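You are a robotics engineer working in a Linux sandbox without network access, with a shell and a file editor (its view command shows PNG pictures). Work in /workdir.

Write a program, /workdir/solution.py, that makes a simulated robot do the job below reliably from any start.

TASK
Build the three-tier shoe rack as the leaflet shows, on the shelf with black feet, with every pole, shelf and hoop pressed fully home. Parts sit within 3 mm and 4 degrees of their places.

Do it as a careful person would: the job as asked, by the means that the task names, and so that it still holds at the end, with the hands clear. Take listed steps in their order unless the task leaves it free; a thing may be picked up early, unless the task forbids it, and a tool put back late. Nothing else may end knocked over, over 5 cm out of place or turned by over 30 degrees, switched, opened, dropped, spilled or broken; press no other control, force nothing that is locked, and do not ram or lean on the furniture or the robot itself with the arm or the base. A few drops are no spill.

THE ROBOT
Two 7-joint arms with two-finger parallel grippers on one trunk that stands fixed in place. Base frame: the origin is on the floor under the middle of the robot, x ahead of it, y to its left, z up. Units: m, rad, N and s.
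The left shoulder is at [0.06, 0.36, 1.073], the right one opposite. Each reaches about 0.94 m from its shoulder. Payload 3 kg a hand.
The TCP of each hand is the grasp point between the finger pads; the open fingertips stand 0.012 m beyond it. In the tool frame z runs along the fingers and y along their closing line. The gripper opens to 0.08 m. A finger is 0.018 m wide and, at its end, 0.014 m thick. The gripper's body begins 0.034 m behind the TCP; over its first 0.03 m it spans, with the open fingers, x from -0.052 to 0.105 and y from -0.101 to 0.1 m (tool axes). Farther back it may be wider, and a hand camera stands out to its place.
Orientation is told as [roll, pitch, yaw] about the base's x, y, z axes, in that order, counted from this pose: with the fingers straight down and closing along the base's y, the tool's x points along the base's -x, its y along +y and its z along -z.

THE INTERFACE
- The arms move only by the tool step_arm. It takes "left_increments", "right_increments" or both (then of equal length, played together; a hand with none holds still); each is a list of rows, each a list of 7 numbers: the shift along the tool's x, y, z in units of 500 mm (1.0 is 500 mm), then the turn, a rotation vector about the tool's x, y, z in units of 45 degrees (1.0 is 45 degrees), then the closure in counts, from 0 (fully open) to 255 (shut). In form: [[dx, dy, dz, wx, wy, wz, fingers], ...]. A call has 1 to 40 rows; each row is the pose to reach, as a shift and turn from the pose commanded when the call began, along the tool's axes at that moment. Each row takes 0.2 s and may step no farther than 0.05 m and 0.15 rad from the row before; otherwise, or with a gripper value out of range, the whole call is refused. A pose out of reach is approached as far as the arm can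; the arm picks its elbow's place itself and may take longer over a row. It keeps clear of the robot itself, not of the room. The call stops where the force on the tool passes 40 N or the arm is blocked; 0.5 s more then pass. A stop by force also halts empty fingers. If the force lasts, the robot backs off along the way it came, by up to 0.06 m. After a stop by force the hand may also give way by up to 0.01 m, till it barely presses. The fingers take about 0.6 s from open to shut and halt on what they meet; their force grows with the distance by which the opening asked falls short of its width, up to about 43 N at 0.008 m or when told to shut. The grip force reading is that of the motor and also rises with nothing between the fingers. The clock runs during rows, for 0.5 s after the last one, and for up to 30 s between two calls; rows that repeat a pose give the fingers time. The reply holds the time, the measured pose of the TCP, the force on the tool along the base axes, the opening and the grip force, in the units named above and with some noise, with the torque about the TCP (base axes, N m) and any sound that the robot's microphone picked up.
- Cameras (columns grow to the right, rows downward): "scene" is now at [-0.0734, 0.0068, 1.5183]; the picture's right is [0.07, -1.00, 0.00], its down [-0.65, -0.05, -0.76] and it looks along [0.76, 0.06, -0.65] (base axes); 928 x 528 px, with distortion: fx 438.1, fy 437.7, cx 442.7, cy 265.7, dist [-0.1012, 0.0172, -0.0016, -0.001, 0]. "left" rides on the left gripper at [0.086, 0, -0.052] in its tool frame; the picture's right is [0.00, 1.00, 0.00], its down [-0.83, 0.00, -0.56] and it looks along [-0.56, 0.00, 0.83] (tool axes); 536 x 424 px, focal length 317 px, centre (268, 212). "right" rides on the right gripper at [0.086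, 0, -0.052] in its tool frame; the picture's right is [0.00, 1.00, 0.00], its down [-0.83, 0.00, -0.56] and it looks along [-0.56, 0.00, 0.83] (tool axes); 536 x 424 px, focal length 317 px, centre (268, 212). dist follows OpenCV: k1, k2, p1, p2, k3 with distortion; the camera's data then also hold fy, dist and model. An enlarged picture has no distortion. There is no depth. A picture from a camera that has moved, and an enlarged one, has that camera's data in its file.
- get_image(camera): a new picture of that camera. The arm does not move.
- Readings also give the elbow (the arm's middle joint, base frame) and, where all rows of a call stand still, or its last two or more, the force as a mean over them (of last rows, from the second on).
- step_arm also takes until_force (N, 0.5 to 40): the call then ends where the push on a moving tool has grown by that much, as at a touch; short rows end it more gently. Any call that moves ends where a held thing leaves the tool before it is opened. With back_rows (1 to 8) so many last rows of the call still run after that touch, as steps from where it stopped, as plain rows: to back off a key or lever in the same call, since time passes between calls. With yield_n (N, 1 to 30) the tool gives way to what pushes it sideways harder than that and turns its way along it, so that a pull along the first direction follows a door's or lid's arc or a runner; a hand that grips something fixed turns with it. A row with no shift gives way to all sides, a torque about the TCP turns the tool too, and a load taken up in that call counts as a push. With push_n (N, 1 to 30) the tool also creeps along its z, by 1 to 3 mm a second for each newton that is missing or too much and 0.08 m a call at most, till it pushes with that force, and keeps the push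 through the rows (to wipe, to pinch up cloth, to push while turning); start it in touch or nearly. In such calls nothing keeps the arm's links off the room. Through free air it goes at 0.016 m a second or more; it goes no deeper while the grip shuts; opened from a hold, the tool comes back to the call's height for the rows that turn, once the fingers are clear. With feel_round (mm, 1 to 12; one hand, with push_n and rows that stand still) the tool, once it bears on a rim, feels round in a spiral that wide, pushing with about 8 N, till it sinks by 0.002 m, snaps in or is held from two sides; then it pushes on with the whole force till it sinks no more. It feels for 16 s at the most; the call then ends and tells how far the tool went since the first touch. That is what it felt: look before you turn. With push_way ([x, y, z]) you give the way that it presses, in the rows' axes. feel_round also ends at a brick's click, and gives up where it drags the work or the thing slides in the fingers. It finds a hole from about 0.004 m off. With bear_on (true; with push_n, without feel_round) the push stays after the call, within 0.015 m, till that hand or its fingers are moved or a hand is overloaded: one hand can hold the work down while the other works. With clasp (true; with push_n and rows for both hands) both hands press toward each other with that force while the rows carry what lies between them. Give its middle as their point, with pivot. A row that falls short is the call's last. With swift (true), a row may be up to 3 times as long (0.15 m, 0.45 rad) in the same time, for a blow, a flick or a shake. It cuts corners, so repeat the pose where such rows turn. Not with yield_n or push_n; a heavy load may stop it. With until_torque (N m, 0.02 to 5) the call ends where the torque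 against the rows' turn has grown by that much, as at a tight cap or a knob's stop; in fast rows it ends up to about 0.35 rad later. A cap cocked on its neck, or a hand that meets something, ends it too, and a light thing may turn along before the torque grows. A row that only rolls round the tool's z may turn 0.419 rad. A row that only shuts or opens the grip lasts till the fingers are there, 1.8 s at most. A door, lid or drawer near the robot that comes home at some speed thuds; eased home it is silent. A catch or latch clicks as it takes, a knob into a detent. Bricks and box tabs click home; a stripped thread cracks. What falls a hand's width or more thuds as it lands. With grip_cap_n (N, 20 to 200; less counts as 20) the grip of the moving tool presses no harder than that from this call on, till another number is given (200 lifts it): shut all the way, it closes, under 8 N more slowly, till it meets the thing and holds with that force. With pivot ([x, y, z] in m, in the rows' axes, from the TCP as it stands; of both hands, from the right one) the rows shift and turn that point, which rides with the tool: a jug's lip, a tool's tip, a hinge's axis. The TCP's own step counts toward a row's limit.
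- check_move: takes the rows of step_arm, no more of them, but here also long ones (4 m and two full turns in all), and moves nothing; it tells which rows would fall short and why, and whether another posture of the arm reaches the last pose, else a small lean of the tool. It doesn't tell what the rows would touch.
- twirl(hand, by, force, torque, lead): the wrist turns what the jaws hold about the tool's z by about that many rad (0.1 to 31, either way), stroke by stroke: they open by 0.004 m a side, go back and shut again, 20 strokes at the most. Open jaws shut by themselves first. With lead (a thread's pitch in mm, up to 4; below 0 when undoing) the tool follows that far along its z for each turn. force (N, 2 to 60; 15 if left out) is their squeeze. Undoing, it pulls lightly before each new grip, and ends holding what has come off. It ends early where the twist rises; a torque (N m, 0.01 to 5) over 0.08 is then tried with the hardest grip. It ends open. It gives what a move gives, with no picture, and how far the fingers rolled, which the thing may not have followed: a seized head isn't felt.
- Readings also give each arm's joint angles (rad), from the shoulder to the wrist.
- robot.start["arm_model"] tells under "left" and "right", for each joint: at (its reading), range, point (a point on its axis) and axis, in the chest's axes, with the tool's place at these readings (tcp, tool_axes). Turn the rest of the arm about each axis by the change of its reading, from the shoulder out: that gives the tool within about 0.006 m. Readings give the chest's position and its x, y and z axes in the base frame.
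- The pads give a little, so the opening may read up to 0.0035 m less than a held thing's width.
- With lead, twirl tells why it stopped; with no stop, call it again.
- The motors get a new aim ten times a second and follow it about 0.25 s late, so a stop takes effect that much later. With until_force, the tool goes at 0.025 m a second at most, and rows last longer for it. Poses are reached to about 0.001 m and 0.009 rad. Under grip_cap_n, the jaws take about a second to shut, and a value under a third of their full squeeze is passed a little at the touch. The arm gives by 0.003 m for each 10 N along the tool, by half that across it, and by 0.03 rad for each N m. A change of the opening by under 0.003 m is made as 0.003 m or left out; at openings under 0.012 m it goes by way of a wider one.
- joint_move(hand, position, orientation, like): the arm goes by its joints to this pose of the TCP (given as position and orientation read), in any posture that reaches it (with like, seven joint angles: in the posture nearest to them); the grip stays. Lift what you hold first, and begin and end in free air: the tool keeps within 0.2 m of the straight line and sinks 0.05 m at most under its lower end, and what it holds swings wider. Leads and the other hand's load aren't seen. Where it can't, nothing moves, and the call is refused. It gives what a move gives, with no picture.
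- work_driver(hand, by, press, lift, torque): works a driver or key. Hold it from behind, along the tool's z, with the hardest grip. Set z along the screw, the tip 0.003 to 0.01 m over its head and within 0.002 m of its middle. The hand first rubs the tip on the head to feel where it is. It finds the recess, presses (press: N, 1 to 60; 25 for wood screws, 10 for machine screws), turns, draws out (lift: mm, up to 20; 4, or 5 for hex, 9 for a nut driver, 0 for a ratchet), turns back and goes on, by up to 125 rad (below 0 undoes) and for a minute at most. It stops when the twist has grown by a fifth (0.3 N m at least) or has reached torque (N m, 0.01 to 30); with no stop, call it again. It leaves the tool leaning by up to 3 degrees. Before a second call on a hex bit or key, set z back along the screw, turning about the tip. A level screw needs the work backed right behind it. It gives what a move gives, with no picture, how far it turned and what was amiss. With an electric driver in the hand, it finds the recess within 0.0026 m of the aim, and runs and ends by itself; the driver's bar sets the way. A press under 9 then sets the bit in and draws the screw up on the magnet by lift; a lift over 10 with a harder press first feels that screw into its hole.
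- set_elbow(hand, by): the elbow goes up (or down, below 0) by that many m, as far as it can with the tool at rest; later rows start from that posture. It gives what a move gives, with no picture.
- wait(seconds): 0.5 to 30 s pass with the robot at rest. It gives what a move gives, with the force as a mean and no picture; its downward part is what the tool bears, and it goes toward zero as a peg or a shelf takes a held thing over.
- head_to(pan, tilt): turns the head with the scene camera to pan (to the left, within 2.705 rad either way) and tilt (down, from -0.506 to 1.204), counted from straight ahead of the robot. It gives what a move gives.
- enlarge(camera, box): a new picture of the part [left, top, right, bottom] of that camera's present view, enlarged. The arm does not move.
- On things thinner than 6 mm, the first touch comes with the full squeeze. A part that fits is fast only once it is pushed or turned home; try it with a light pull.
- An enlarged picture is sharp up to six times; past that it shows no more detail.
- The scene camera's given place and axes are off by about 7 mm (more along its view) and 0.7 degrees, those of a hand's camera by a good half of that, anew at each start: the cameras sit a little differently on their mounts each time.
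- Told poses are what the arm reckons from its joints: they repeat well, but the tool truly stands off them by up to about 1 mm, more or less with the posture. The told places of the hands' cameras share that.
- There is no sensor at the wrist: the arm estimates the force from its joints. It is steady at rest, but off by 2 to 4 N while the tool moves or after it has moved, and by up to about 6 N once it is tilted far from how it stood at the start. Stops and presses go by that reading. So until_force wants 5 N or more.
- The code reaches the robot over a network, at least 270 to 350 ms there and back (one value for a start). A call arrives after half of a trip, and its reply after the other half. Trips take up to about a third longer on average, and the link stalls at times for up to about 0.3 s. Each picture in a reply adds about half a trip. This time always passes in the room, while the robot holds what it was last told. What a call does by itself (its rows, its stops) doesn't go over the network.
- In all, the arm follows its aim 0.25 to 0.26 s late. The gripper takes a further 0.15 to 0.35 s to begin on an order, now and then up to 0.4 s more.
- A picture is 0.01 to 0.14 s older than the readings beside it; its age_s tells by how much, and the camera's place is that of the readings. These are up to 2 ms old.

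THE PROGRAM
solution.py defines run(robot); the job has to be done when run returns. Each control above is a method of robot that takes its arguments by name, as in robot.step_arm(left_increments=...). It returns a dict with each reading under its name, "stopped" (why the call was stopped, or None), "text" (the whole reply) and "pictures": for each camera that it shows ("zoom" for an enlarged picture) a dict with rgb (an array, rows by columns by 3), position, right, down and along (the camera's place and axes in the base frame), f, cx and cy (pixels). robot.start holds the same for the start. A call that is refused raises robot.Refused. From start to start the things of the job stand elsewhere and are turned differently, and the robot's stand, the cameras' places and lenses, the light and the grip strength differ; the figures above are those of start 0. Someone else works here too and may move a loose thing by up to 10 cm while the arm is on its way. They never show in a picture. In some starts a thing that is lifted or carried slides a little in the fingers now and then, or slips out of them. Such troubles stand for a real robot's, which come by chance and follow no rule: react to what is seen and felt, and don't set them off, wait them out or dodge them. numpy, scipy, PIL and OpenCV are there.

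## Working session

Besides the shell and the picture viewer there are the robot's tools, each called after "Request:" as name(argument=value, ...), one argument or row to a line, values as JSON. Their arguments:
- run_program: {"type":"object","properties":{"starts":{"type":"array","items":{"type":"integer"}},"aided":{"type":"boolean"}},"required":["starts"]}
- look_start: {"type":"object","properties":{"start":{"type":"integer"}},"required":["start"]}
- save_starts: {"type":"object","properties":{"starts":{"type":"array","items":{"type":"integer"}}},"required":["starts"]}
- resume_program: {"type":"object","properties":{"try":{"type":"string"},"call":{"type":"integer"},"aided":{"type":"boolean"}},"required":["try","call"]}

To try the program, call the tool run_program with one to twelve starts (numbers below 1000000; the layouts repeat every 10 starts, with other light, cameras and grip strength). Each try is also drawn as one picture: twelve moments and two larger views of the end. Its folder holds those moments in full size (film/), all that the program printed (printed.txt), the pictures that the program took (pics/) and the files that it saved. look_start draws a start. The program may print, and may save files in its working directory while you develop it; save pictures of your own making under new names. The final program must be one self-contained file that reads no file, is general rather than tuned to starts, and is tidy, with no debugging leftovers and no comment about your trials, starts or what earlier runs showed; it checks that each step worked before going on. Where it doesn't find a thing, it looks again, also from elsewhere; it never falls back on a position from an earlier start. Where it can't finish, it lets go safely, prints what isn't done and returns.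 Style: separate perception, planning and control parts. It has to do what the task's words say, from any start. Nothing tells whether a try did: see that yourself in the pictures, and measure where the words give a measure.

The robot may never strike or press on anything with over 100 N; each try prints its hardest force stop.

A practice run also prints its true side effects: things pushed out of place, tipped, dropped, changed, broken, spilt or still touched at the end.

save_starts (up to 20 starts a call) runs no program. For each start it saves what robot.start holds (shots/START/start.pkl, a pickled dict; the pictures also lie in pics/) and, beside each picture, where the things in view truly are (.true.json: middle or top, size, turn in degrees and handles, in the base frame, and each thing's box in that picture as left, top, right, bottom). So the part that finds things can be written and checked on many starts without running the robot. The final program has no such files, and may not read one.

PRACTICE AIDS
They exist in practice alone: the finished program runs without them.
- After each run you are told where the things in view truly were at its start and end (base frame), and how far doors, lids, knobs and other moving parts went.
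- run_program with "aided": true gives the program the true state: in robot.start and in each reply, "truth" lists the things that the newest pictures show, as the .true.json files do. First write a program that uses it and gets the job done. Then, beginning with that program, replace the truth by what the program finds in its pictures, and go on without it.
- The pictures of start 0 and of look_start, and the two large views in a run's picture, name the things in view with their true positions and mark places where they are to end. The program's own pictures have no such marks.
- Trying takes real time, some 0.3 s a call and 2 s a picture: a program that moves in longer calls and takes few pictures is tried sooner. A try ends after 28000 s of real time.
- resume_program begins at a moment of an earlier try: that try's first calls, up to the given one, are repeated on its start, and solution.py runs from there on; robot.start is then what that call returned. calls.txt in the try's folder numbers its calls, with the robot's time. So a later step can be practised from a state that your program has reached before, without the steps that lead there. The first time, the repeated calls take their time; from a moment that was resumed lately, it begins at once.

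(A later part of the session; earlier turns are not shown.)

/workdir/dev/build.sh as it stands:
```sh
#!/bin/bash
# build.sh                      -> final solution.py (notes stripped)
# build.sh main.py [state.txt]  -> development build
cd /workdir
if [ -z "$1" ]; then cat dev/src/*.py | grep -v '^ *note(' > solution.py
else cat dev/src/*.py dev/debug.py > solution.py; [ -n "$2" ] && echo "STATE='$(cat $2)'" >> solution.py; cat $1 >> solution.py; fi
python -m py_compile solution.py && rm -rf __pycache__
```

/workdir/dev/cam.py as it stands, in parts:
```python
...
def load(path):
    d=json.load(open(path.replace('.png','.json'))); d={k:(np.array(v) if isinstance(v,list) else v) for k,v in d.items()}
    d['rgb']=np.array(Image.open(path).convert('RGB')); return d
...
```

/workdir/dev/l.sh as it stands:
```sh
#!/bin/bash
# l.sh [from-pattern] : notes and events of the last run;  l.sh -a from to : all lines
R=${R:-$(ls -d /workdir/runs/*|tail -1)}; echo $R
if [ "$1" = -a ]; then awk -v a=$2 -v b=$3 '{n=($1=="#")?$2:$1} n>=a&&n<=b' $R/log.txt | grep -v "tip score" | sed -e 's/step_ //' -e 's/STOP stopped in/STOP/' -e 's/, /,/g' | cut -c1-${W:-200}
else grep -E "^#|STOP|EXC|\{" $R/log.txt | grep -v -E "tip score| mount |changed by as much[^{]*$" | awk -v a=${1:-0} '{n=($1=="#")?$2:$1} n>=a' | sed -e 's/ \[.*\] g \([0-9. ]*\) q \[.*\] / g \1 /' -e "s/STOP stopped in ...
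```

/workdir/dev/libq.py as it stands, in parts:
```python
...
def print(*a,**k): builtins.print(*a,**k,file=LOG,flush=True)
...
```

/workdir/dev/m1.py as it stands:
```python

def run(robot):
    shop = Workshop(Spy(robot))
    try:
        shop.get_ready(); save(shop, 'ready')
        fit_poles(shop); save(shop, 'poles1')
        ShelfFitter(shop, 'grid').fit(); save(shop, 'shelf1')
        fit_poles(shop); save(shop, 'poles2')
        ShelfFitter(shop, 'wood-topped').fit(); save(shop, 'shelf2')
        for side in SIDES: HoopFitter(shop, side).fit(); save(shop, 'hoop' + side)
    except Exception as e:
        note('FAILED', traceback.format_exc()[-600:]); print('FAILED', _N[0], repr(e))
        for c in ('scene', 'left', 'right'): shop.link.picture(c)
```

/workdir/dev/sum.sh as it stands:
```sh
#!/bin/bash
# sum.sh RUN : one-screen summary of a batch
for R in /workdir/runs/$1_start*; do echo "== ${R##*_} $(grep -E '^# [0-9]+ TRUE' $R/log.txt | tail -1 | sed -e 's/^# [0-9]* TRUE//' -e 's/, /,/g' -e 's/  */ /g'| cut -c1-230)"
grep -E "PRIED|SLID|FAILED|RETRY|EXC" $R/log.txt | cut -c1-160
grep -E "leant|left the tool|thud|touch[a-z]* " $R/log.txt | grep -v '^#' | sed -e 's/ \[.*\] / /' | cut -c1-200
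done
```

Request:
resume_program(
  try="050_start100",
  call=505,
)

```text
start 100: the program ran to its end; ended at 1263 s after 273 calls; force stops 0; side effects: none; picture: runs/053_start100/film.png
truly, at the start (base frame, m): footed shelf middle [0.791, -0.029, 0.76], turned -93.0 degrees; grid shelf middle [0.827, 0.433, 0.787], turned -2.0 degrees; wood-topped shelf middle [0.844, -0.514, 0.788], turned 0.0 degrees; copper pole middle [0.605, 0.271, 0.834], turned -90.0 degrees; copper pole middle [0.66, 0.271, 0.834], turned -90.0 degrees; copper pole middle [0.715, 0.271, 0.834], turned -90.0 degrees; copper pole middle [0.77, 0.271, 0.834], turned -90.0 degrees; copper pole middle [0.647, -0.353, 0.834], turned -87.0 degrees; copper pole middle [0.702, -0.35, 0.834], turned -87.0 degrees; copper pole middle [0.757, -0.346, 0.834], turned -87.0 degrees; copper pole middle [0.812, -0.343, 0.834], turned -87.0 degrees; copper hoop middle [0.93, 0.272, 0.802], turned -90.0 degrees; copper hoop middle [0.972, -0.334, 0.802], turned -87.0 degrees
truly, at the end (base frame, m): footed shelf middle [0.791, -0.029, 0.759], turned -94.0 degrees; grid shelf middle [0.791, -0.029, 0.952], turned -94.0 degrees; wood-topped shelf middle [0.791, -0.029, 1.145], turned 86.0 degrees; copper pole middle [0.894, 0.206, 1.048], turned -96.0 degrees; copper pole middle [0.718, 0.217, 1.048], turned -95.0 degrees; copper pole middle [0.718, 0.217, 0.857], turned -96.0 degrees; copper pole middle [0.894, 0.206, 0.857], turned -95.0 degrees; copper pole middle [0.864, -0.274, 1.048], turned -83.0 degrees; copper pole middle [0.689, -0.264, 1.048], turned -173.0 degrees; copper pole middle [0.689, -0.263, 0.857], turned -81.0 degrees; copper pole middle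 [0.864, -0.274, 0.857], turned -175.0 degrees; copper hoop middle [0.806, 0.211, 1.196], turned -94.0 degrees; copper hoop middle [0.776, -0.269, 1.196], turned -94.0 degrees
Trouble with the left hoop: it slid in the fingers.
Trouble with the right hoop: it slid in the fingers.
```

```bash
cd /workdir; dev/build.sh; python dev/lint.py; awk 'length>100' solution.py | head; cp solution.py dev/final_053.py; dev/build.sh dev/m1.py
```

```text
undefined set()
blank runs [] notes 0
one blank before top-level [83, 266, 286, 695, 772, 898, 1116]
```

Request:
run_program(
  starts=[120,121,122,123,124,125,126,127,128,129,131,132],
)

```text
start 120: the program ran to its end; ended at 1102 s after 697 calls; force stops 0; side effects: none; picture: runs/054_start120/film.png
truly, at the start (base frame, m): footed shelf middle [0.791, -0.029, 0.76], turned -93.0 degrees; grid shelf middle [0.827, 0.433, 0.787], turned -2.0 degrees; wood-topped shelf middle [0.844, -0.513, 0.788], turned 0.0 degrees; copper pole middle [0.605, 0.271, 0.834], turned -90.0 degrees; copper pole middle [0.66, 0.271, 0.834], turned -90.0 degrees; copper pole middle [0.715, 0.271, 0.834], turned -90.0 degrees; copper pole middle [0.77, 0.272, 0.834], turned -90.0 degrees; copper pole middle [0.647, -0.353, 0.834], turned -87.0 degrees; copper pole middle [0.702, -0.35, 0.834], turned -87.0 degrees; copper pole middle [0.757, -0.346, 0.834], turned -87.0 degrees; copper pole middle [0.812, -0.343, 0.834], turned -87.0 degrees; copper hoop middle [0.93, 0.272, 0.802], turned -90.0 degrees; copper hoop middle [0.972, -0.333, 0.802], turned -87.0 degrees; drying block middle [0.81, 0.272, 0.754], turned -90.0 degrees; drying block middle [0.852, -0.34, 0.754], turned -87.0 degrees; drying rest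 middle [0.844, -0.513, 0.762], turned -90.0 degrees
truly, at the end (base frame, m): footed shelf middle [0.791, -0.029, 0.759], turned -94.0 degrees; grid shelf middle [0.791, -0.029, 0.952], turned -94.0 degrees; wood-topped shelf middle [0.79, -0.029, 1.145], turned 86.0 degrees; copper pole middle [0.893, 0.206, 1.048], turned -95.0 degrees; copper pole middle [0.718, 0.217, 1.048], turned -96.0 degrees; copper pole middle [0.718, 0.217, 0.857], turned -96.0 degrees; copper pole middle [0.893, 0.206, 0.857], turned -95.0 degrees; copper pole middle [0.863, -0.274, 1.048], turned -83.0 degrees; copper pole middle [0.687, -0.263, 1.048], turned -173.0 degrees; copper pole middle [0.688, -0.263, 0.857], turned -82.0 degrees; copper pole middle [0.864, -0.274, 0.857], turned -174.0 degrees; copper hoop middle [0.806, 0.211, 1.196], turned -94.0 degrees; copper hoop middle [0.775, -0.269, 1.196], turned -94.0 degrees

start 121: the program ran to its end; ended at 1170 s after 720 calls; force stops 0; side effects: none; picture: runs/054_start121/film.png
truly, at the start (base frame, m): footed shelf middle [0.765, -0.035, 0.76], turned -90.0 degrees; grid shelf middle [0.855, 0.427, 0.787], turned 0.0 degrees; wood-topped shelf middle [0.795, -0.51, 0.788], turned 2.0 degrees; copper pole middle [0.607, 0.271, 0.834], turned -91.0 degrees; copper pole middle [0.662, 0.27, 0.834], turned -91.0 degrees; copper pole middle [0.717, 0.268, 0.834], turned -91.0 degrees; copper pole middle [0.772, 0.267, 0.834], turned -91.0 degrees; copper pole middle [0.643, -0.328, 0.834], turned -92.0 degrees; copper pole middle [0.698, -0.33, 0.834], turned -92.0 degrees; copper pole middle [0.753, -0.331, 0.834], turned -92.0 degrees; copper pole middle [0.808, -0.333, 0.834], turned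 -92.0 degrees; copper hoop middle [0.932, 0.262, 0.802], turned -91.0 degrees; copper hoop middle [0.968, -0.337, 0.802], turned -92.0 degrees
truly, at the end (base frame, m): footed shelf middle [0.764, -0.033, 0.759], turned -90.0 degrees; grid shelf middle [0.763, -0.033, 0.952], turned -90.0 degrees; wood-topped shelf middle [0.763, -0.034, 1.145], turned 90.0 degrees; copper pole middle [0.853, 0.207, 1.048], turned -97.0 degrees; copper pole middle [0.677, 0.208, 1.048], turned -7.0 degrees; copper pole middle [0.677, 0.208, 0.857], turned -99.0 degrees; copper pole middle [0.853, 0.207, 0.857], turned -121.0 degrees; copper pole middle [0.85, -0.275, 1.048], turned -89.0 degrees; copper pole middle [0.674, -0.274, 1.048], turned -177.0 degrees; copper pole middle [0.674, -0.273, 0.857], turned -88.0 degrees; copper pole middle [0.85, -0.274, 0.857], turned -65.0 degrees; copper hoop middle [0.765, 0.207, 1.196], turned -90.0 degrees; copper hoop middle [0.762, -0.274, 1.196], turned -90.0 degrees

start 122: the program ran to its end; ended at 1145 s after 704 calls; force stops 0; side effects: none; picture: runs/054_start122/film.png
truly, at the start (base frame, m): footed shelf middle [0.75, -0.043, 0.76], turned -90.0 degrees; grid shelf middle [0.866, 0.422, 0.787], turned 1.0 degrees; wood-topped shelf middle [0.808, -0.49, 0.788], turned -3.0 degrees; copper pole middle [0.628, 0.26, 0.834], turned -89.0 degrees; copper pole middle [0.683, 0.261, 0.834], turned -89.0 degrees; copper pole middle [0.738, 0.262, 0.834], turned -89.0 degrees; copper pole middle [0.793, 0.262, 0.834], turned -89.0 degrees; copper pole middle [0.63, -0.34, 0.834], turned -90.0 degrees; copper pole middle [0.685, -0.34, 0.834], turned -90.0 degrees; copper pole middle [0.74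, -0.34, 0.834], turned -90.0 degrees; copper pole middle [0.795, -0.34, 0.834], turned -90.0 degrees; copper hoop middle [0.953, 0.264, 0.802], turned -89.0 degrees; copper hoop middle [0.955, -0.34, 0.802], turned -90.0 degrees
truly, at the end (base frame, m): footed shelf middle [0.749, -0.043, 0.759], turned -90.0 degrees; grid shelf middle [0.749, -0.043, 0.952], turned -90.0 degrees; wood-topped shelf middle [0.749, -0.043, 1.145], turned 90.0 degrees; copper pole middle [0.837, 0.197, 1.048], turned -77.0 degrees; copper pole middle [0.661, 0.197, 1.048], turned -7.0 degrees; copper pole middle [0.661, 0.197, 0.857], turned -97.0 degrees; copper pole middle [0.837, 0.197, 0.857], turned -119.0 degrees; copper pole middle [0.837, -0.284, 1.048], turned -177.0 degrees; copper pole middle [0.661, -0.284, 1.048], turned -176.0 degrees; copper pole middle [0.662, -0.284, 0.857], turned -87.0 degrees; copper pole middle [0.838, -0.284, 0.857], turned -87.0 degrees; copper hoop middle [0.749, 0.197, 1.196], turned -90.0 degrees; copper hoop middle [0.749, -0.284, 1.196], turned -90.0 degrees

start 123: the program ran to its end; ended at 1087 s after 701 calls; force stops 0; side effects: none; picture: runs/054_start123/film.png
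truly, at the start (base frame, m): footed shelf middle [0.761, -0.034, 0.76], turned -92.0 degrees; grid shelf middle [0.82, 0.416, 0.787], turned 4.0 degrees; wood-topped shelf middle [0.84, -0.494, 0.788], turned 1.0 degrees; copper pole middle [0.605, 0.265, 0.834], turned -90.0 degrees; copper pole middle [0.66, 0.264, 0.834], turned -90.0 degrees; copper pole middle [0.715, 0.264, 0.834], turned -90.0 degrees; copper pole middle [0.77, 0.264, 0.834], turned -90.0 degrees; copper pole middle [0.628, -0.329, 0.834], turned -90.0 degrees; copper pole middle [0.683, -0.329, 0.834], turned -90.0 degrees; copper pole middle [0.738, -0.329, 0.834], turned -90.0 degrees; copper pole middle [0.793, -0.329, 0.834], turned -90.0 degrees; copper hoop middle [0.93, 0.263, 0.802], turned -90.0 degrees; copper hoop middle [0.953, -0.33, 0.802], turned -90.0 degrees; drying block middle [0.81, 0.263, 0.754], turned -90.0 degrees; drying block middle [0.833, -0.329, 0.754], turned -90.0 degrees; drying rest middle [0.84, -0.494, 0.762], turned -89.0 degrees
truly, at the end (base frame, m): footed shelf middle [0.761, -0.034, 0.759], turned -92.0 degrees; grid shelf middle [0.761, -0.034, 0.952], turned -92.0 degrees; wood-topped shelf middle [0.761, -0.034, 1.145], turned 88.0 degrees; copper pole middle [0.858, 0.203, 1.048], turned -96.0 degrees; copper pole middle [0.682, 0.21, 1.048], turned -22.0 degrees; copper pole middle [0.682, 0.21, 0.857], turned -97.0 degrees; copper pole middle [0.858, 0.203, 0.857], turned -6.0 degrees; copper pole middle [0.839, -0.278, 1.048], turned -87.0 degrees; copper pole middle [0.663, -0.271, 1.048], turned -176.0 degrees; copper pole middle [0.663, -0.271, 0.857], turned -87.0 degrees; copper pole middle [0.839, -0.278, 0.857], turned -88.0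 degrees; copper hoop middle [0.77, 0.206, 1.196], turned -92.0 degrees; copper hoop middle [0.752, -0.275, 1.196], turned -92.0 degrees

start 124: the program ran to its end; ended at 1068 s after 685 calls; force stops 0; side effects: none; picture: runs/054_start124/film.png
truly, at the start (base frame, m): footed shelf middle [0.765, -0.035, 0.76], turned -90.0 degrees; grid shelf middle [0.85, 0.422, 0.787], turned 0.0 degrees; wood-topped shelf middle [0.85, -0.492, 0.788], turned 0.0 degrees; copper pole middle [0.63, 0.27, 0.834], turned -90.0 degrees; copper pole middle [0.685, 0.27, 0.834], turned -90.0 degrees; copper pole middle [0.74, 0.27, 0.834], turned -90.0 degrees; copper pole middle [0.795, 0.27, 0.834], turned -90.0 degrees; copper pole middle [0.63, -0.34, 0.834], turned -90.0 degrees; copper pole middle [0.685, -0.34, 0.834], turned -90.0 degrees; copper pole middle [0.74, -0.34, 0.834], turned -90.0 degrees; copper pole middle [0.795, -0.34, 0.834], turned -90.0 degrees; copper hoop middle [0.955, 0.27, 0.802], turned -90.0 degrees; copper hoop middle [0.955, -0.34, 0.802], turned -90.0 degrees; drying block middle [0.835, 0.27, 0.754], turned -90.0 degrees; drying rest middle [0.85, 0.422, 0.762], turned -90.0 degrees
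truly, at the end (base frame, m): footed shelf middle [0.765, -0.035, 0.759], turned -90.0 degrees; grid shelf middle [0.765, -0.035, 0.952], turned -90.0 degrees; wood-topped shelf middle [0.764, -0.035, 1.145], turned 90.0 degrees; copper pole middle [0.853, 0.205, 1.048], turned -96.0 degrees; copper pole middle [0.677, 0.205, 1.048], turned -7.0 degrees; copper pole middle [0.677, 0.206, 0.857], turned -97.0 degrees; copper pole middle [0.853, 0.205, 0.857], turned -5.0 degrees; copper pole middle [0.852, -0.276, 1.048], turned -87.0 degrees; copper pole middle [0.676, -0.276, 1.048], turned -176.0 degrees; copper pole middle [0.677, -0.276, 0.857], turned -86.0 degrees; copper pole middle [0.853, -0.276, 0.857], turned -63.0 degrees; copper hoop middle [0.765, 0.205, 1.196], turned -90.0 degrees; copper hoop middle [0.764, -0.276, 1.196], turned -90.0 degrees

start 125: the program ran to its end; ended at 1262 s after 768 calls; force stops 0; side effects: none; picture: runs/054_start125/film.png
truly, at the start (base frame, m): footed shelf middle [0.765, -0.035, 0.76], turned -90.0 degrees; grid shelf middle [0.85, 0.422, 0.787], turned 0.0 degrees; wood-topped shelf middle [0.85, -0.492, 0.788], turned 0.0 degrees; copper pole middle [0.63, 0.27, 0.834], turned -90.0 degrees; copper pole middle [0.685, 0.27, 0.834], turned -90.0 degrees; copper pole middle [0.74, 0.27, 0.834], turned -90.0 degrees; copper pole middle [0.795, 0.27, 0.834], turned -90.0 degrees; copper pole middle [0.63, -0.34, 0.834], turned -90.0 degrees; copper pole middle [0.685, -0.34, 0.834], turned -90.0 degrees; copper pole middle [0.74, -0.34, 0.834], turned -90.0 degrees; copper pole middle [0.795, -0.34, 0.834], turned -90.0 degrees; copper hoop middle [0.955, 0.27, 0.802], turned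 -90.0 degrees; copper hoop middle [0.955, -0.34, 0.802], turned -90.0 degrees; drying block middle [0.835, 0.27, 0.754], turned -90.0 degrees; drying block middle [0.835, -0.34, 0.754], turned -90.0 degrees
truly, at the end (base frame, m): footed shelf middle [0.765, -0.033, 0.759], turned -90.0 degrees; grid shelf middle [0.765, -0.033, 0.952], turned -90.0 degrees; wood-topped shelf middle [0.764, -0.033, 1.145], turned 90.0 degrees; copper pole middle [0.853, 0.207, 1.048], turned -95.0 degrees; copper pole middle [0.677, 0.207, 1.048], turned -7.0 degrees; copper pole middle [0.677, 0.207, 0.857], turned -97.0 degrees; copper pole middle [0.853, 0.207, 0.857], turned -6.0 degrees; copper pole middle [0.852, -0.274, 1.048], turned -87.0 degrees; copper pole middle [0.676, -0.274, 1.048], turned -176.0 degrees; copper pole middle [0.677, -0.274, 0.857], turned -86.0 degrees; copper pole middle [0.853, -0.274, 0.857], turned -63.0 degrees; copper hoop middle [0.765, 0.207, 1.196], turned -90.0 degrees; copper hoop middle [0.764, -0.274, 1.196], turned -90.0 degrees
Trouble with the wood-topped shelf: it was not seen in the hand.

start 126: the program ran to its end; ended at 1131 s after 693 calls; force stops 0; side effects: none; picture: runs/054_start126/film.png
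truly, at the start (base frame, m): footed shelf middle [0.765, -0.035, 0.76], turned -90.0 degrees; grid shelf middle [0.85, 0.422, 0.787], turned 0.0 degrees; wood-topped shelf middle [0.85, -0.492, 0.788], turned 0.0 degrees; copper pole middle [0.63, 0.27, 0.834], turned -90.0 degrees; copper pole middle [0.685, 0.27, 0.834], turned -90.0 degrees; copper pole middle [0.74, 0.27, 0.834], turned -90.0 degrees; copper pole middle [0.795, 0.27, 0.834], turned -90.0 degrees; copper pole middle [0.63, -0.34, 0.834], turned -90.0 degrees; copper pole middle [0.685, -0.34, 0.834], turned -90.0 degrees; copper pole middle [0.74, -0.34, 0.834], turned -90.0 degrees; copper pole middle [0.795, -0.34, 0.834], turned -90.0 degrees; copper hoop middle [0.955, 0.27, 0.802], turned -90.0 degrees; copper hoop middle [0.955, -0.34, 0.802], turned -90.0 degrees
truly, at the end (base frame, m): footed shelf middle [0.764, -0.036, 0.759], turned -90.0 degrees; grid shelf middle [0.764, -0.036, 0.952], turned -90.0 degrees; wood-topped shelf middle [0.763, -0.036, 1.145], turned 90.0 degrees; copper pole middle [0.851, 0.205, 1.048], turned -95.0 degrees; copper pole middle [0.675, 0.205, 1.048], turned -8.0 degrees; copper pole middle [0.675, 0.204, 0.857], turned -97.0 degrees; copper pole middle [0.851, 0.205, 0.857], turned -5.0 degrees; copper pole middle [0.853, -0.276, 1.048], turned -87.0 degrees; copper pole middle [0.677, -0.277, 1.048], turned -176.0 degrees; copper pole middle [0.677, -0.277, 0.857], turned -86.0 degrees; copper pole middle [0.853, -0.276, 0.857], turned -62.0 degrees; copper hoop middle [0.763, 0.205, 1.196], turned -90.0 degrees; copper hoop middle [0.764, -0.276, 1.196], turned -90.0 degrees

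start 127: the program ran to its end; ended at 1101 s after 704 calls; force stops 0; side effects: none; picture: runs/054_start127/film.png
truly, at the start (base frame, m): footed shelf middle [0.765, -0.035, 0.76], turned -90.0 degrees; grid shelf middle [0.85, 0.422, 0.787], turned 0.0 degrees; wood-topped shelf middle [0.85, -0.492, 0.788], turned 0.0 degrees; copper pole middle [0.63, 0.27, 0.834], turned -90.0 degrees; copper pole middle [0.685, 0.27, 0.834], turned -90.0 degrees; copper pole middle [0.74, 0.27, 0.834], turned -90.0 degrees; copper pole middle [0.795, 0.27, 0.834], turned -90.0 degrees; copper pole middle [0.63, -0.34, 0.834], turned -90.0 degrees; copper pole middle [0.685, -0.34, 0.834], turned -90.0 degrees; copper pole middle [0.74, -0.34, 0.834], turned -90.0 degrees; copper pole middle [0.795, -0.34, 0.834], turned -90.0 degrees; copper hoop middle [0.955, 0.27, 0.802], turned -90.0 degrees; copper hoop middle [0.955, -0.34, 0.802], turned -90.0 degrees; drying block middle [0.835, -0.34, 0.754], turned -90.0 degrees; drying rest middle [0.85, -0.492, 0.762], turned -90.0 degrees
truly, at the end (base frame, m): footed shelf middle [0.765, -0.035, 0.759], turned -90.0 degrees; grid shelf middle [0.764, -0.035, 0.952], turned -90.0 degrees; wood-topped shelf middle [0.764, -0.035, 1.145], turned 90.0 degrees; copper pole middle [0.853, 0.205, 1.048], turned -96.0 degrees; copper pole middle [0.677, 0.206, 1.048], turned -7.0 degrees; copper pole middle [0.677, 0.205, 0.857], turned -97.0 degrees; copper pole middle [0.853, 0.205, 0.857], turned -120.0 degrees; copper pole middle [0.851, -0.276, 1.048], turned -87.0 degrees; copper pole middle [0.675, -0.276, 1.048], turned -176.0 degrees; copper pole middle [0.676, -0.276, 0.857], turned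 -86.0 degrees; copper pole middle [0.852, -0.276, 0.857], turned -63.0 degrees; copper hoop middle [0.764, 0.205, 1.196], turned -90.0 degrees; copper hoop middle [0.763, -0.276, 1.196], turned -90.0 degrees

start 128: the program ran to its end; ended at 1095 s after 699 calls; force stops 0; side effects: none; picture: runs/054_start128/film.png
truly, at the start (base frame, m): footed shelf middle [0.765, -0.035, 0.76], turned -90.0 degrees; grid shelf middle [0.85, 0.422, 0.787], turned 0.0 degrees; wood-topped shelf middle [0.85, -0.492, 0.788], turned 0.0 degrees; copper pole middle [0.63, 0.27, 0.834], turned -90.0 degrees; copper pole middle [0.685, 0.27, 0.834], turned -90.0 degrees; copper pole middle [0.74, 0.27, 0.834], turned -90.0 degrees; copper pole middle [0.795, 0.27, 0.834], turned -90.0 degrees; copper pole middle [0.63, -0.34, 0.834], turned -90.0 degrees; copper pole middle [0.685, -0.34, 0.834], turned -90.0 degrees; copper pole middle [0.74, -0.34, 0.834], turned -90.0 degrees; copper pole middle [0.795, -0.34, 0.834], turned -90.0 degrees; copper hoop middle [0.955, 0.27, 0.802], turned -90.0 degrees; copper hoop middle [0.955, -0.34, 0.802], turned -90.0 degrees; drying block middle [0.835, 0.27, 0.754], turned -90.0 degrees; drying rest middle [0.85, 0.422, 0.762], turned -90.0 degrees
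truly, at the end (base frame, m): footed shelf middle [0.764, -0.036, 0.759], turned -90.0 degrees; grid shelf middle [0.763, -0.036, 0.952], turned -90.0 degrees; wood-topped shelf middle [0.763, -0.036, 1.145], turned 90.0 degrees; copper pole middle [0.852, 0.205, 1.048], turned -96.0 degrees; copper pole middle [0.676, 0.205, 1.048], turned -6.0 degrees; copper pole middle [0.676, 0.205, 0.857], turned -97.0 degrees; copper pole middle [0.852, 0.204, 0.857], turned -6.0 degrees; copper pole middle [0.85, -0.277, 1.048], turned -87.0 degrees; copper pole middle [0.674, -0.276, 1.048], turned -176.0 degrees; copper pole middle [0.675, -0.276, 0.857], turned -87.0 degrees; copper pole middle [0.851, -0.277, 0.857], turned -63.0 degrees; copper hoop middle [0.764, 0.205, 1.196], turned -90.0 degrees; copper hoop middle [0.762, -0.276, 1.196], turned -90.0 degrees

start 129: the program ran to its end; ended at 1100 s after 701 calls; force stops 0; side effects: none; picture: runs/054_start129/film.png
truly, at the start (base frame, m): footed shelf middle [0.765, -0.035, 0.76], turned -90.0 degrees; grid shelf middle [0.85, 0.422, 0.787], turned 0.0 degrees; wood-topped shelf middle [0.85, -0.492, 0.788], turned 0.0 degrees; copper pole middle [0.63, 0.27, 0.834], turned -90.0 degrees; copper pole middle [0.685, 0.27, 0.834], turned -90.0 degrees; copper pole middle [0.74, 0.27, 0.834], turned -90.0 degrees; copper pole middle [0.795, 0.27, 0.834], turned -90.0 degrees; copper pole middle [0.63, -0.34, 0.834], turned -90.0 degrees; copper pole middle [0.685, -0.34, 0.834], turned -90.0 degrees; copper pole middle [0.74, -0.34, 0.834], turned -90.0 degrees; copper pole middle [0.795, -0.34, 0.834], turned -90.0 degrees; copper hoop middle [0.955, 0.27, 0.802], turned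 -90.0 degrees; copper hoop middle [0.955, -0.34, 0.802], turned -90.0 degrees; drying block middle [0.835, -0.34, 0.754], turned -90.0 degrees
truly, at the end (base frame, m): footed shelf middle [0.766, -0.035, 0.759], turned -90.0 degrees; grid shelf middle [0.766, -0.035, 0.952], turned -90.0 degrees; wood-topped shelf middle [0.765, -0.035, 1.145], turned 89.0 degrees; copper pole middle [0.855, 0.205, 1.048], turned -95.0 degrees; copper pole middle [0.679, 0.206, 1.048], turned -7.0 degrees; copper pole middle [0.679, 0.206, 0.857], turned -97.0 degrees; copper pole middle [0.855, 0.205, 0.857], turned -119.0 degrees; copper pole middle [0.852, -0.277, 1.048], turned -87.0 degrees; copper pole middle [0.676, -0.275, 1.048], turned -177.0 degrees; copper pole middle [0.676, -0.275, 0.857], turned -86.0 degrees; copper pole middle [0.852, -0.276, 0.857], turned -64.0 degrees; copper hoop middle [0.768, 0.205, 1.196], turned -91.0 degrees; copper hoop middle [0.763, -0.276, 1.196], turned -91.0 degrees

start 131: the program ran to its end; ended at 1070 s after 682 calls; force stops 0; side effects: none; picture: runs/054_start131/film.png
truly, at the start (base frame, m): footed shelf middle [0.765, -0.035, 0.76], turned -90.0 degrees; grid shelf middle [0.855, 0.427, 0.787], turned 0.0 degrees; wood-topped shelf middle [0.795, -0.51, 0.788], turned 2.0 degrees; copper pole middle [0.607, 0.271, 0.834], turned -91.0 degrees; copper pole middle [0.662, 0.27, 0.834], turned -91.0 degrees; copper pole middle [0.717, 0.268, 0.834], turned -91.0 degrees; copper pole middle [0.772, 0.267, 0.834], turned -91.0 degrees; copper pole middle [0.643, -0.328, 0.834], turned -92.0 degrees; copper pole middle [0.698, -0.33, 0.834], turned -92.0 degrees; copper pole middle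 [0.753, -0.331, 0.834], turned -92.0 degrees; copper pole middle [0.808, -0.333, 0.834], turned -92.0 degrees; copper hoop middle [0.932, 0.262, 0.802], turned -91.0 degrees; copper hoop middle [0.968, -0.337, 0.802], turned -92.0 degrees
truly, at the end (base frame, m): footed shelf middle [0.765, -0.035, 0.759], turned -90.0 degrees; grid shelf middle [0.765, -0.035, 0.952], turned -90.0 degrees; wood-topped shelf middle [0.765, -0.034, 1.145], turned 90.0 degrees; copper pole middle [0.853, 0.206, 1.048], turned -97.0 degrees; copper pole middle [0.677, 0.206, 1.048], turned -7.0 degrees; copper pole middle [0.677, 0.206, 0.857], turned -98.0 degrees; copper pole middle [0.853, 0.206, 0.857], turned -121.0 degrees; copper pole middle [0.852, -0.275, 1.048], turned -89.0 degrees; copper pole middle [0.676, -0.275, 1.048], turned -177.0 degrees; copper pole middle [0.676, -0.275, 0.857], turned -88.0 degrees; copper pole middle [0.852, -0.275, 0.857], turned -65.0 degrees; copper hoop middle [0.765, 0.206, 1.196], turned -90.0 degrees; copper hoop middle [0.764, -0.275, 1.196], turned -90.0 degrees

start 132: the program ran to its end; ended at 1208 s after 755 calls; force stops 0; side effects: none; picture: runs/054_start132/film.png
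truly, at the start (base frame, m): footed shelf middle [0.75, -0.043, 0.76], turned -90.0 degrees; grid shelf middle [0.866, 0.422, 0.787], turned 1.0 degrees; wood-topped shelf middle [0.808, -0.49, 0.788], turned -3.0 degrees; copper pole middle [0.628, 0.26, 0.834], turned -89.0 degrees; copper pole middle [0.683, 0.261, 0.834], turned -89.0 degrees; copper pole middle [0.738, 0.262, 0.834], turned -89.0 degrees; copper pole middle [0.793, 0.262, 0.834], turned -89.0 degrees; copper pole middle [0.63, -0.34, 0.834], turned -90.0 degrees; copper pole middle [0.685, -0.34, 0.834], turned -90.0 degrees; copper pole middle [0.74, -0.34, 0.834], turned -90.0 degrees; copper pole middle [0.795, -0.34, 0.834], turned -90.0 degrees; copper hoop middle [0.953, 0.264, 0.802], turned -89.0 degrees; copper hoop middle [0.955, -0.34, 0.802], turned -90.0 degrees; drying block middle [0.833, 0.263, 0.754], turned -89.0 degrees; drying block middle [0.835, -0.34, 0.754], turned -90.0 degrees; drying rest middle [0.866, 0.422, 0.762], turned -89.0 degrees
truly, at the end (base frame, m): footed shelf middle [0.749, -0.043, 0.759], turned -90.0 degrees; grid shelf middle [0.749, -0.043, 0.952], turned -90.0 degrees; wood-topped shelf middle [0.749, -0.042, 1.145], turned 90.0 degrees; copper pole middle [0.836, 0.198, 1.048], turned -6.0 degrees; copper pole middle [0.66, 0.198, 1.048], turned -7.0 degrees; copper pole middle [0.66, 0.198, 0.857], turned -97.0 degrees; copper pole middle [0.836, 0.198, 0.857], turned -114.0 degrees; copper pole middle [0.837, -0.283, 1.048], turned -177.0 degrees; copper pole middle [0.661, -0.283, 1.048], turned -176.0 degrees; copper pole middle [0.661, -0.283, 0.857], turned -86.0 degrees; copper pole middle [0.837, -0.283, 0.857], turned -76.0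 degrees; copper hoop middle [0.748, 0.198, 1.196], turned -90.0 degrees; copper hoop middle [0.749, -0.283, 1.196], turned -90.0 degrees
Trouble with the far left pole: it slid in the fingers.
Trouble with the far right pole: it slid in the fingers.
```

```bash
cd /workdir; dev/sum.sh 054 | cut -c1-170; grep -h "hoop drop" runs/054*/log.txt | awk '{printf "%s ", $5}'; echo; N=$(grep RETRY runs/054_start125/log.txt | head -1 | awk '{print $2}'); R=runs/054_start125 W=150 dev/l.sh -a $((N-30)) $((N+1))
```

```text
== start120 
== start121 
# 86 RETRY straighten
== start122 
== start123 
== start124 
== start125 
# 429 RETRY wood-topped shelf it was not seen in the hand
# 472 RETRY located [ 0.8044 -0.4918  0.8037] [ 1.     -0.0046 -0.    ]
== start126 
# 407 RETRY located [ 0.7957 -0.4935  0.806 ] [ 0.9997 -0.0235 -0.    ]
# 422 PRIED 0.0031
== start127 
# 55 RETRY straighten
== start128 
== start129 
== start131 
== start132 
# 41 RETRY far left pole it slid in the fingers
# 123 RETRY far right pole it slid in the fingers
# 430 RETRY straighten
# 474 PRIED 0.0029
0.0020 0.0060 0.0000 0.0020 0.0020 0.0020 0.0020 0.0020 0.0040 0.0040 0.0020 0.0040 0.0040 0.0040 0.0020 0.0020 0.0040 0.0040 0.0040 0.0040 0.0020 0.0020 0.0040 0.0020 
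runs/054_start125
# 400 unmoved (0.0001 0.0001 0.0003)
401 r 646.5 [0.5834,-0.4734,0.7988] [1.567,-0.004,-1.588] F [-0.1,0.4,2.9] M [0.57,0.82,0.16] g 0.0455 0.0 q [-0.55,0.67,0.17,2.49,2.75,1.54,-1.67]  
402 r 648.5 [0.5842,-0.4736,0.8015] [1.586,0.002,-1.588] F [1.0,0.6,8.8] M [0.68,0.33,0.09] g 0.0106 36.3 q [-0.55,0.68,0.17,2.49,2.74,1.56,-1.67]  
# 402 shelf gap 0.0106 [-0.0162 -0.0008  0.2177]
403 r 650.0 [0.5842,-0.4732,0.811] [1.578,0.001,-1.59] F [1.4,0.6,2.3] M [0.85,0.4,0.13] g 0.0102 36.2 q [-0.55,0.64,0.17,2.51,2.75,1.54,-1.66]  
404 r 652.9 [0.5846,-0.4728,0.8603] [1.681,-0.007,-1.588] F [1.7,-0.1,-0.6] M [0.45,1.37,0.45] g 0.0101 36.2 q [-0.56,0.54,0.19,2.57,2.75,1.61,-1.65] 
405 r 654.7 [0.569,-0.466,0.9103] [1.801,0.0,-1.489] F [0.8,1.2,-0.1] M [0.48,1.52,0.21] g 0.0101 36.0 q [-0.59,0.44,0.16,2.64,2.61,1.71,-1.6]  
406 r 656.7 [0.5544,-0.4683,0.9801] [1.984,0.003,-1.494] F [2.1,-1.3,-0.4] M [0.44,1.55,0.47] g 0.0101 35.7 q [-0.62,0.31,0.18,2.73,2.62,1.86,-1.56]  
407 r 658.5 [0.5544,-0.4668,1.0569] [1.997,0.007,-1.496] F [1.5,0.1,0.9] M [0.41,1.62,0.49] g 0.0101 35.5 q [-0.61,0.02,0.22,2.79,2.72,1.7,-1.42]  
408 r 660.1 [0.555,-0.4684,1.1325] [1.983,0.002,-1.489] F [0.9,0.6,-1.5] M [0.47,1.52,0.29] g 0.0101 36.1 q [-0.58,-0.24,0.22,2.79,2.75,1.46,-1.28]  
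409 r 662.1 [0.5548,-0.4665,1.2088] [1.983,0.002,-1.491] F [1.8,1.2,-0.5] M [0.48,1.57,0.41] g 0.0101 35.9 q [-0.58,-0.44,0.24,2.73,2.76,1.24,-1.15]  
410 r 663.9 [0.554,-0.468,1.2857] [1.992,0.003,-1.492] F [1.5,-0.3,-0.2] M [0.57,1.5,0.48] g 0.0101 35.6 q [-0.56,-0.56,0.22,2.62,2.73,1.04,-1.04]  
# 412 tops [-0.0007  0.0009 -0.0005] ([0.2 0.1] [-0.2 -0.1] [0.2 0.1] [-0.2 -0.2]) (1.0000 1.0000 0.9583 1.0000)
413 r 667.5 [0.5703,-0.4116,1.2855] [1.976,0.01,-1.252] F [0.0,-0.2,-1.4] M [0.48,1.47,0.43] g 0.0101 36.2 q [-0.5,-0.52,0.22,2.6,2.57,1.13,-0.91]  
414 r 669.7 [0.5791,-0.3618,1.2854] [1.99,-0.004,-0.993] F [-0.7,-1.2,-1.8] M [0.09,1.3,0.59] g 0.0101 35.4 q [-0.46,-0.44,0.21,2.56,2.4,1.31,-0.81]  
415 r 672.1 [0.5989,-0.3177,1.2855] [1.979,0.007,-0.747] F [-0.2,-1.1,-1.8] M [-0.37,1.17,0.88] g 0.0101 35.9 q [-0.43,-0.3,0.21,2.45,2.25,1.44,-0.72]
416 r 674.4 [0.6326,-0.2849,1.2858] [1.99,0.002,-0.494] F [-1.0,-1.7,-0.6] M [-0.57,1.13,0.56] g 0.0101 36.1 q [-0.42,-0.1,0.22,2.25,2.1,1.58,-0.65]  
417 r 676.6 [0.6798,-0.2634,1.2854] [1.986,0.0,-0.26] F [-1.0,-2.6,-0.8] M [-0.7,1.03,0.64] g 0.0101 36.0 q [-0.39,0.16,0.23,1.96,1.95,1.68,-0.55]  
418 r 678.9 [0.7483,-0.2518,1.2864] [1.984,0.002,0.005] F [-1.8,-1.6,-1.1] M [-0.9,0.75,0.28] g 0.0101 36.1 q [-0.33,0.53,0.24,1.46,1.8,1.79,-0.34]  
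419 r 681.0 [0.7478,-0.2537,1.2324] [1.768,0.002,-0.004] F [-1.4,-2.4,-0.2] M [-0.92,0.53,0.37] g 0.0101 36.5 q [-0.3,0.53,0.18,1.46,1.61,1.74,-0.39] 
# 429 RETRY wood-topped shelf it was not seen in the hand
430 r 694.5 [0.7476,-0.2537,1.2324] [1.761,0.005,-0.004] F [-1.9,-3.3,-1.9] M [-0.84,0.53,0.36] g 0.0101 36.0 q [-0.3,0.53,0.18,1.46,1.61,1.74,-0.39] 
```

```bash
cd /workdir; cat dev/mont.py; ls runs/054_start125/pics | awk -F_ '$1>=405 && $1<=470' | grep png | tr '\n' ' '; R=runs/054_start125 dev/l.sh 470 | head -14 | cut -c1-260
```

```text
import sys
from PIL import Image, ImageDraw
# usage: mont.py out cols scale files...
out,cols,sc=sys.argv[1],int(sys.argv[2]),float(sys.argv[3]); fs=sys.argv[4:]
ims=[Image.open(f).convert('RGB') for f in fs]; ims=[i.resize((int(i.width*sc),int(i.height*sc)),Image.LANCZOS) for i in ims]
w=max(i.width for i in ims); h=max(i.height for i in ims)
W=Image.new('RGB',(w*cols,h*((len(ims)+cols-1)//cols)))
for k,i in enumerate(ims):
    ImageDraw.Draw(i).text((3,3),fs[k].split('/')[-1],fill=(255,0,255)); W.paste(i,((k%cols)*w,(k//cols)*h))
W.save(out)
417_right.png 420_scene.png 421_zoom.png 422_zoom.png 426_zoom.png 427_zoom.png 434_zoom.png 435_zoom.png 437_zoom.png 438_zoom.png 443_zoom.png 444_zoom.png 455_zoom.png 456_zoom.png 465_zoom.png 466_zoom.png 467_zoom.png 468_zoom.png 469_zoom.png 470_zoom.png runs/054_start125
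# 472 RETRY located [ 0.8044 -0.4918  0.8037] [ 1.     -0.0046 -0.    ]
# 477 unmoved (0.0001 0.0001 0.0002)
# 485 locate [ 0.8006 -0.4905  0.8037] [ 0.9999  0.0101 -0.    ] 3 0.0001
# 488 tops [ 0.0005 -0.0012 -0.0003] ([0.1 0.2] [-0.1 -0.2] [0.2 0.2] [-0.2 -0.2]) (1.0000 1.0000 1.0000 1.0000)
# 493 unmoved (0.0000 0.0002 0.0001)
# 495 shelf gap 0.0108 [-0.0245  0.0007  0.2182]
# 505 tops [ 0.0004 -0.0011 -0.0003] ([0.2 0.1] [-0.2 -0.1] [0.2 0.2] [-0.3 -0.2]) (1.0000 1.0000 0.8667 1.0000)
# 514 look 4 0.0001 off ((-2.9000 1.2000 53.9000) (-2.9000 1.2000 56.0000) (-2.7000 0.4000 83.8000) (-2.7000 0.4000 81.7000)) vs guess ((-2.6000 1.3000 -0.0000) (-2.2000 1.4000 0.7000)) droop -0.1251
# 517 look 4 0.0000 off ((-0.1000 0.4000 36.1000) (-0.1000 0.2000 36.3000) (-0.5000 0.1000 24.7000) (-0.5000 0.2000 24.4000)) vs guess ((0.3000 -0.1000 -1.7000) (-0.1000 -0.2000 0.7000)) droop -0.1202
# 520 look 4 0.0001 off ((-0.0000 0.1000 20.1000) (-0.0000 0.0000 20.3000) (-0.4000 -0.1000 8.6000) (-0.4000 0.0000 8.4000)) vs guess ((-0.3000 0.2000 0.8000) (-0.2000 0.2000 -0.1000)) droop -0.1213
# 523 look 4 0.0000 off ((0.5000 -0.4000 5.6000) (0.5000 -0.5000 5.9000) (0.2000 -0.6000 -5.5000) (0.2000 -0.5000 -5.8000)) vs guess ((0.3000 -0.3000 -0.2000) (0.4000 -0.3000 -0.8000)) droop -0.1226
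# 526 look 4 0.0000 off ((-0.4000 0.4000 5.8000) (-0.4000 0.4000 6.0000) (-0.3000 0.2000 -5.8000) (-0.3000 0.2000 -6.0000)) vs guess ((-0.1000 0.0000 -0.5000) (0.2000 0.1000 -0.1000)) droop -0.1225
# 529 look 4 0.0001 off ((-0.3000 0.5000 -11.4000) (-0.3000 0.6000 -11.1000) (0.1000 0.6000 -12.1000) (0.1000 0.5000 -12.3000)) vs guess ((0.0000 -0.1000 0.3000) (0.3000 0.1000 8.4000)) droop -0.1050
```

```bash
cd /workdir/runs/054_start125/pics; python ../../../dev/mont.py /tmp/m.png 4 0.6 434_zoom.png 435_zoom.png 437_zoom.png 438_zoom.png 443_zoom.png 444_zoom.png 455_zoom.png 456_zoom.png; sed -n '419,432p' ../calls.txt | tr '\n' ';'; for f in 434 437 443 455; do python -c "
import json; d=json.load(open('${f}_zoom.json')); print({k:d[k] for k in d if k in ('time_s','f','position','camera')})"; done
```

```text
419 681.0 s step_arm;420 681.4 s enlarge;421 682.6 s enlarge;422 683.6 s enlarge;423 684.9 s enlarge;424 685.6 s enlarge;425 687.0 s enlarge;426 688.4 s enlarge;427 689.8 s enlarge;428 691.1 s enlarge;429 692.5 s enlarge;430 694.5 s step_arm;431 697.7 s step_arm;432 701.4 s step_arm;{'position': [-0.0696, -0.0001, 1.5263], 'f': 2143.5}
{'position': [0.5255, -0.0206, 1.5621], 'f': 964.2}
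{'position': [-0.0696, -0.0, 1.5263], 'f': 2147.2}
{'position': [0.5256, -0.0206, 1.5621], 'f': 964.2}
```

View /tmp/m.png

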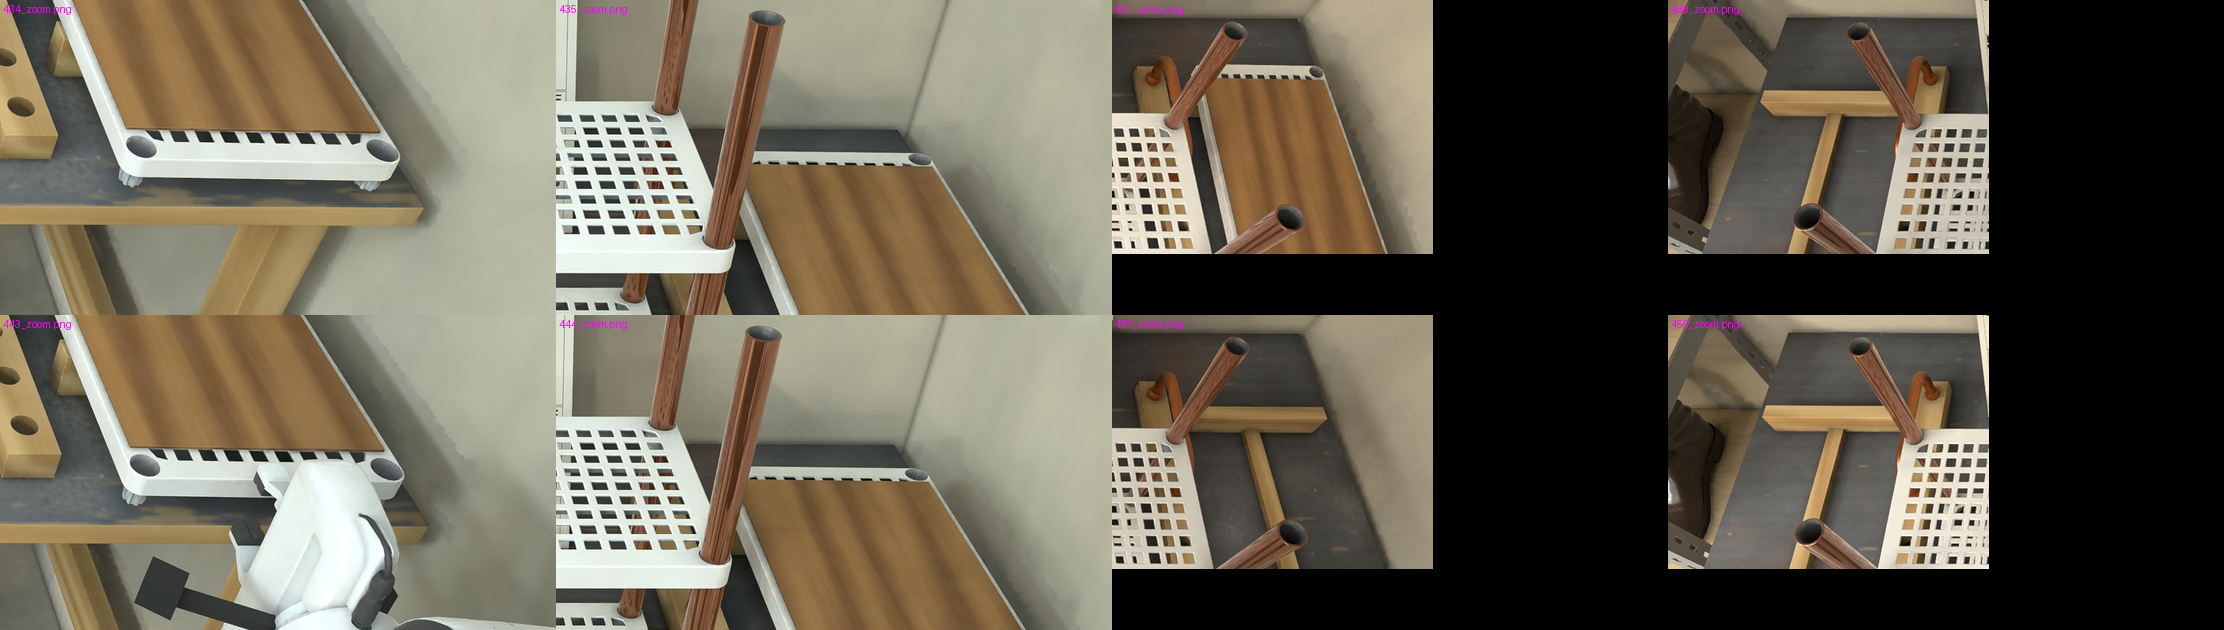

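```bash
cd /workdir/runs/054_start125/pics; python ../../../dev/mont.py /tmp/m.png 4 0.75 465_zoom.png 466_zoom.png 467_zoom.png 468_zoom.png
```

```text
(no output)
```

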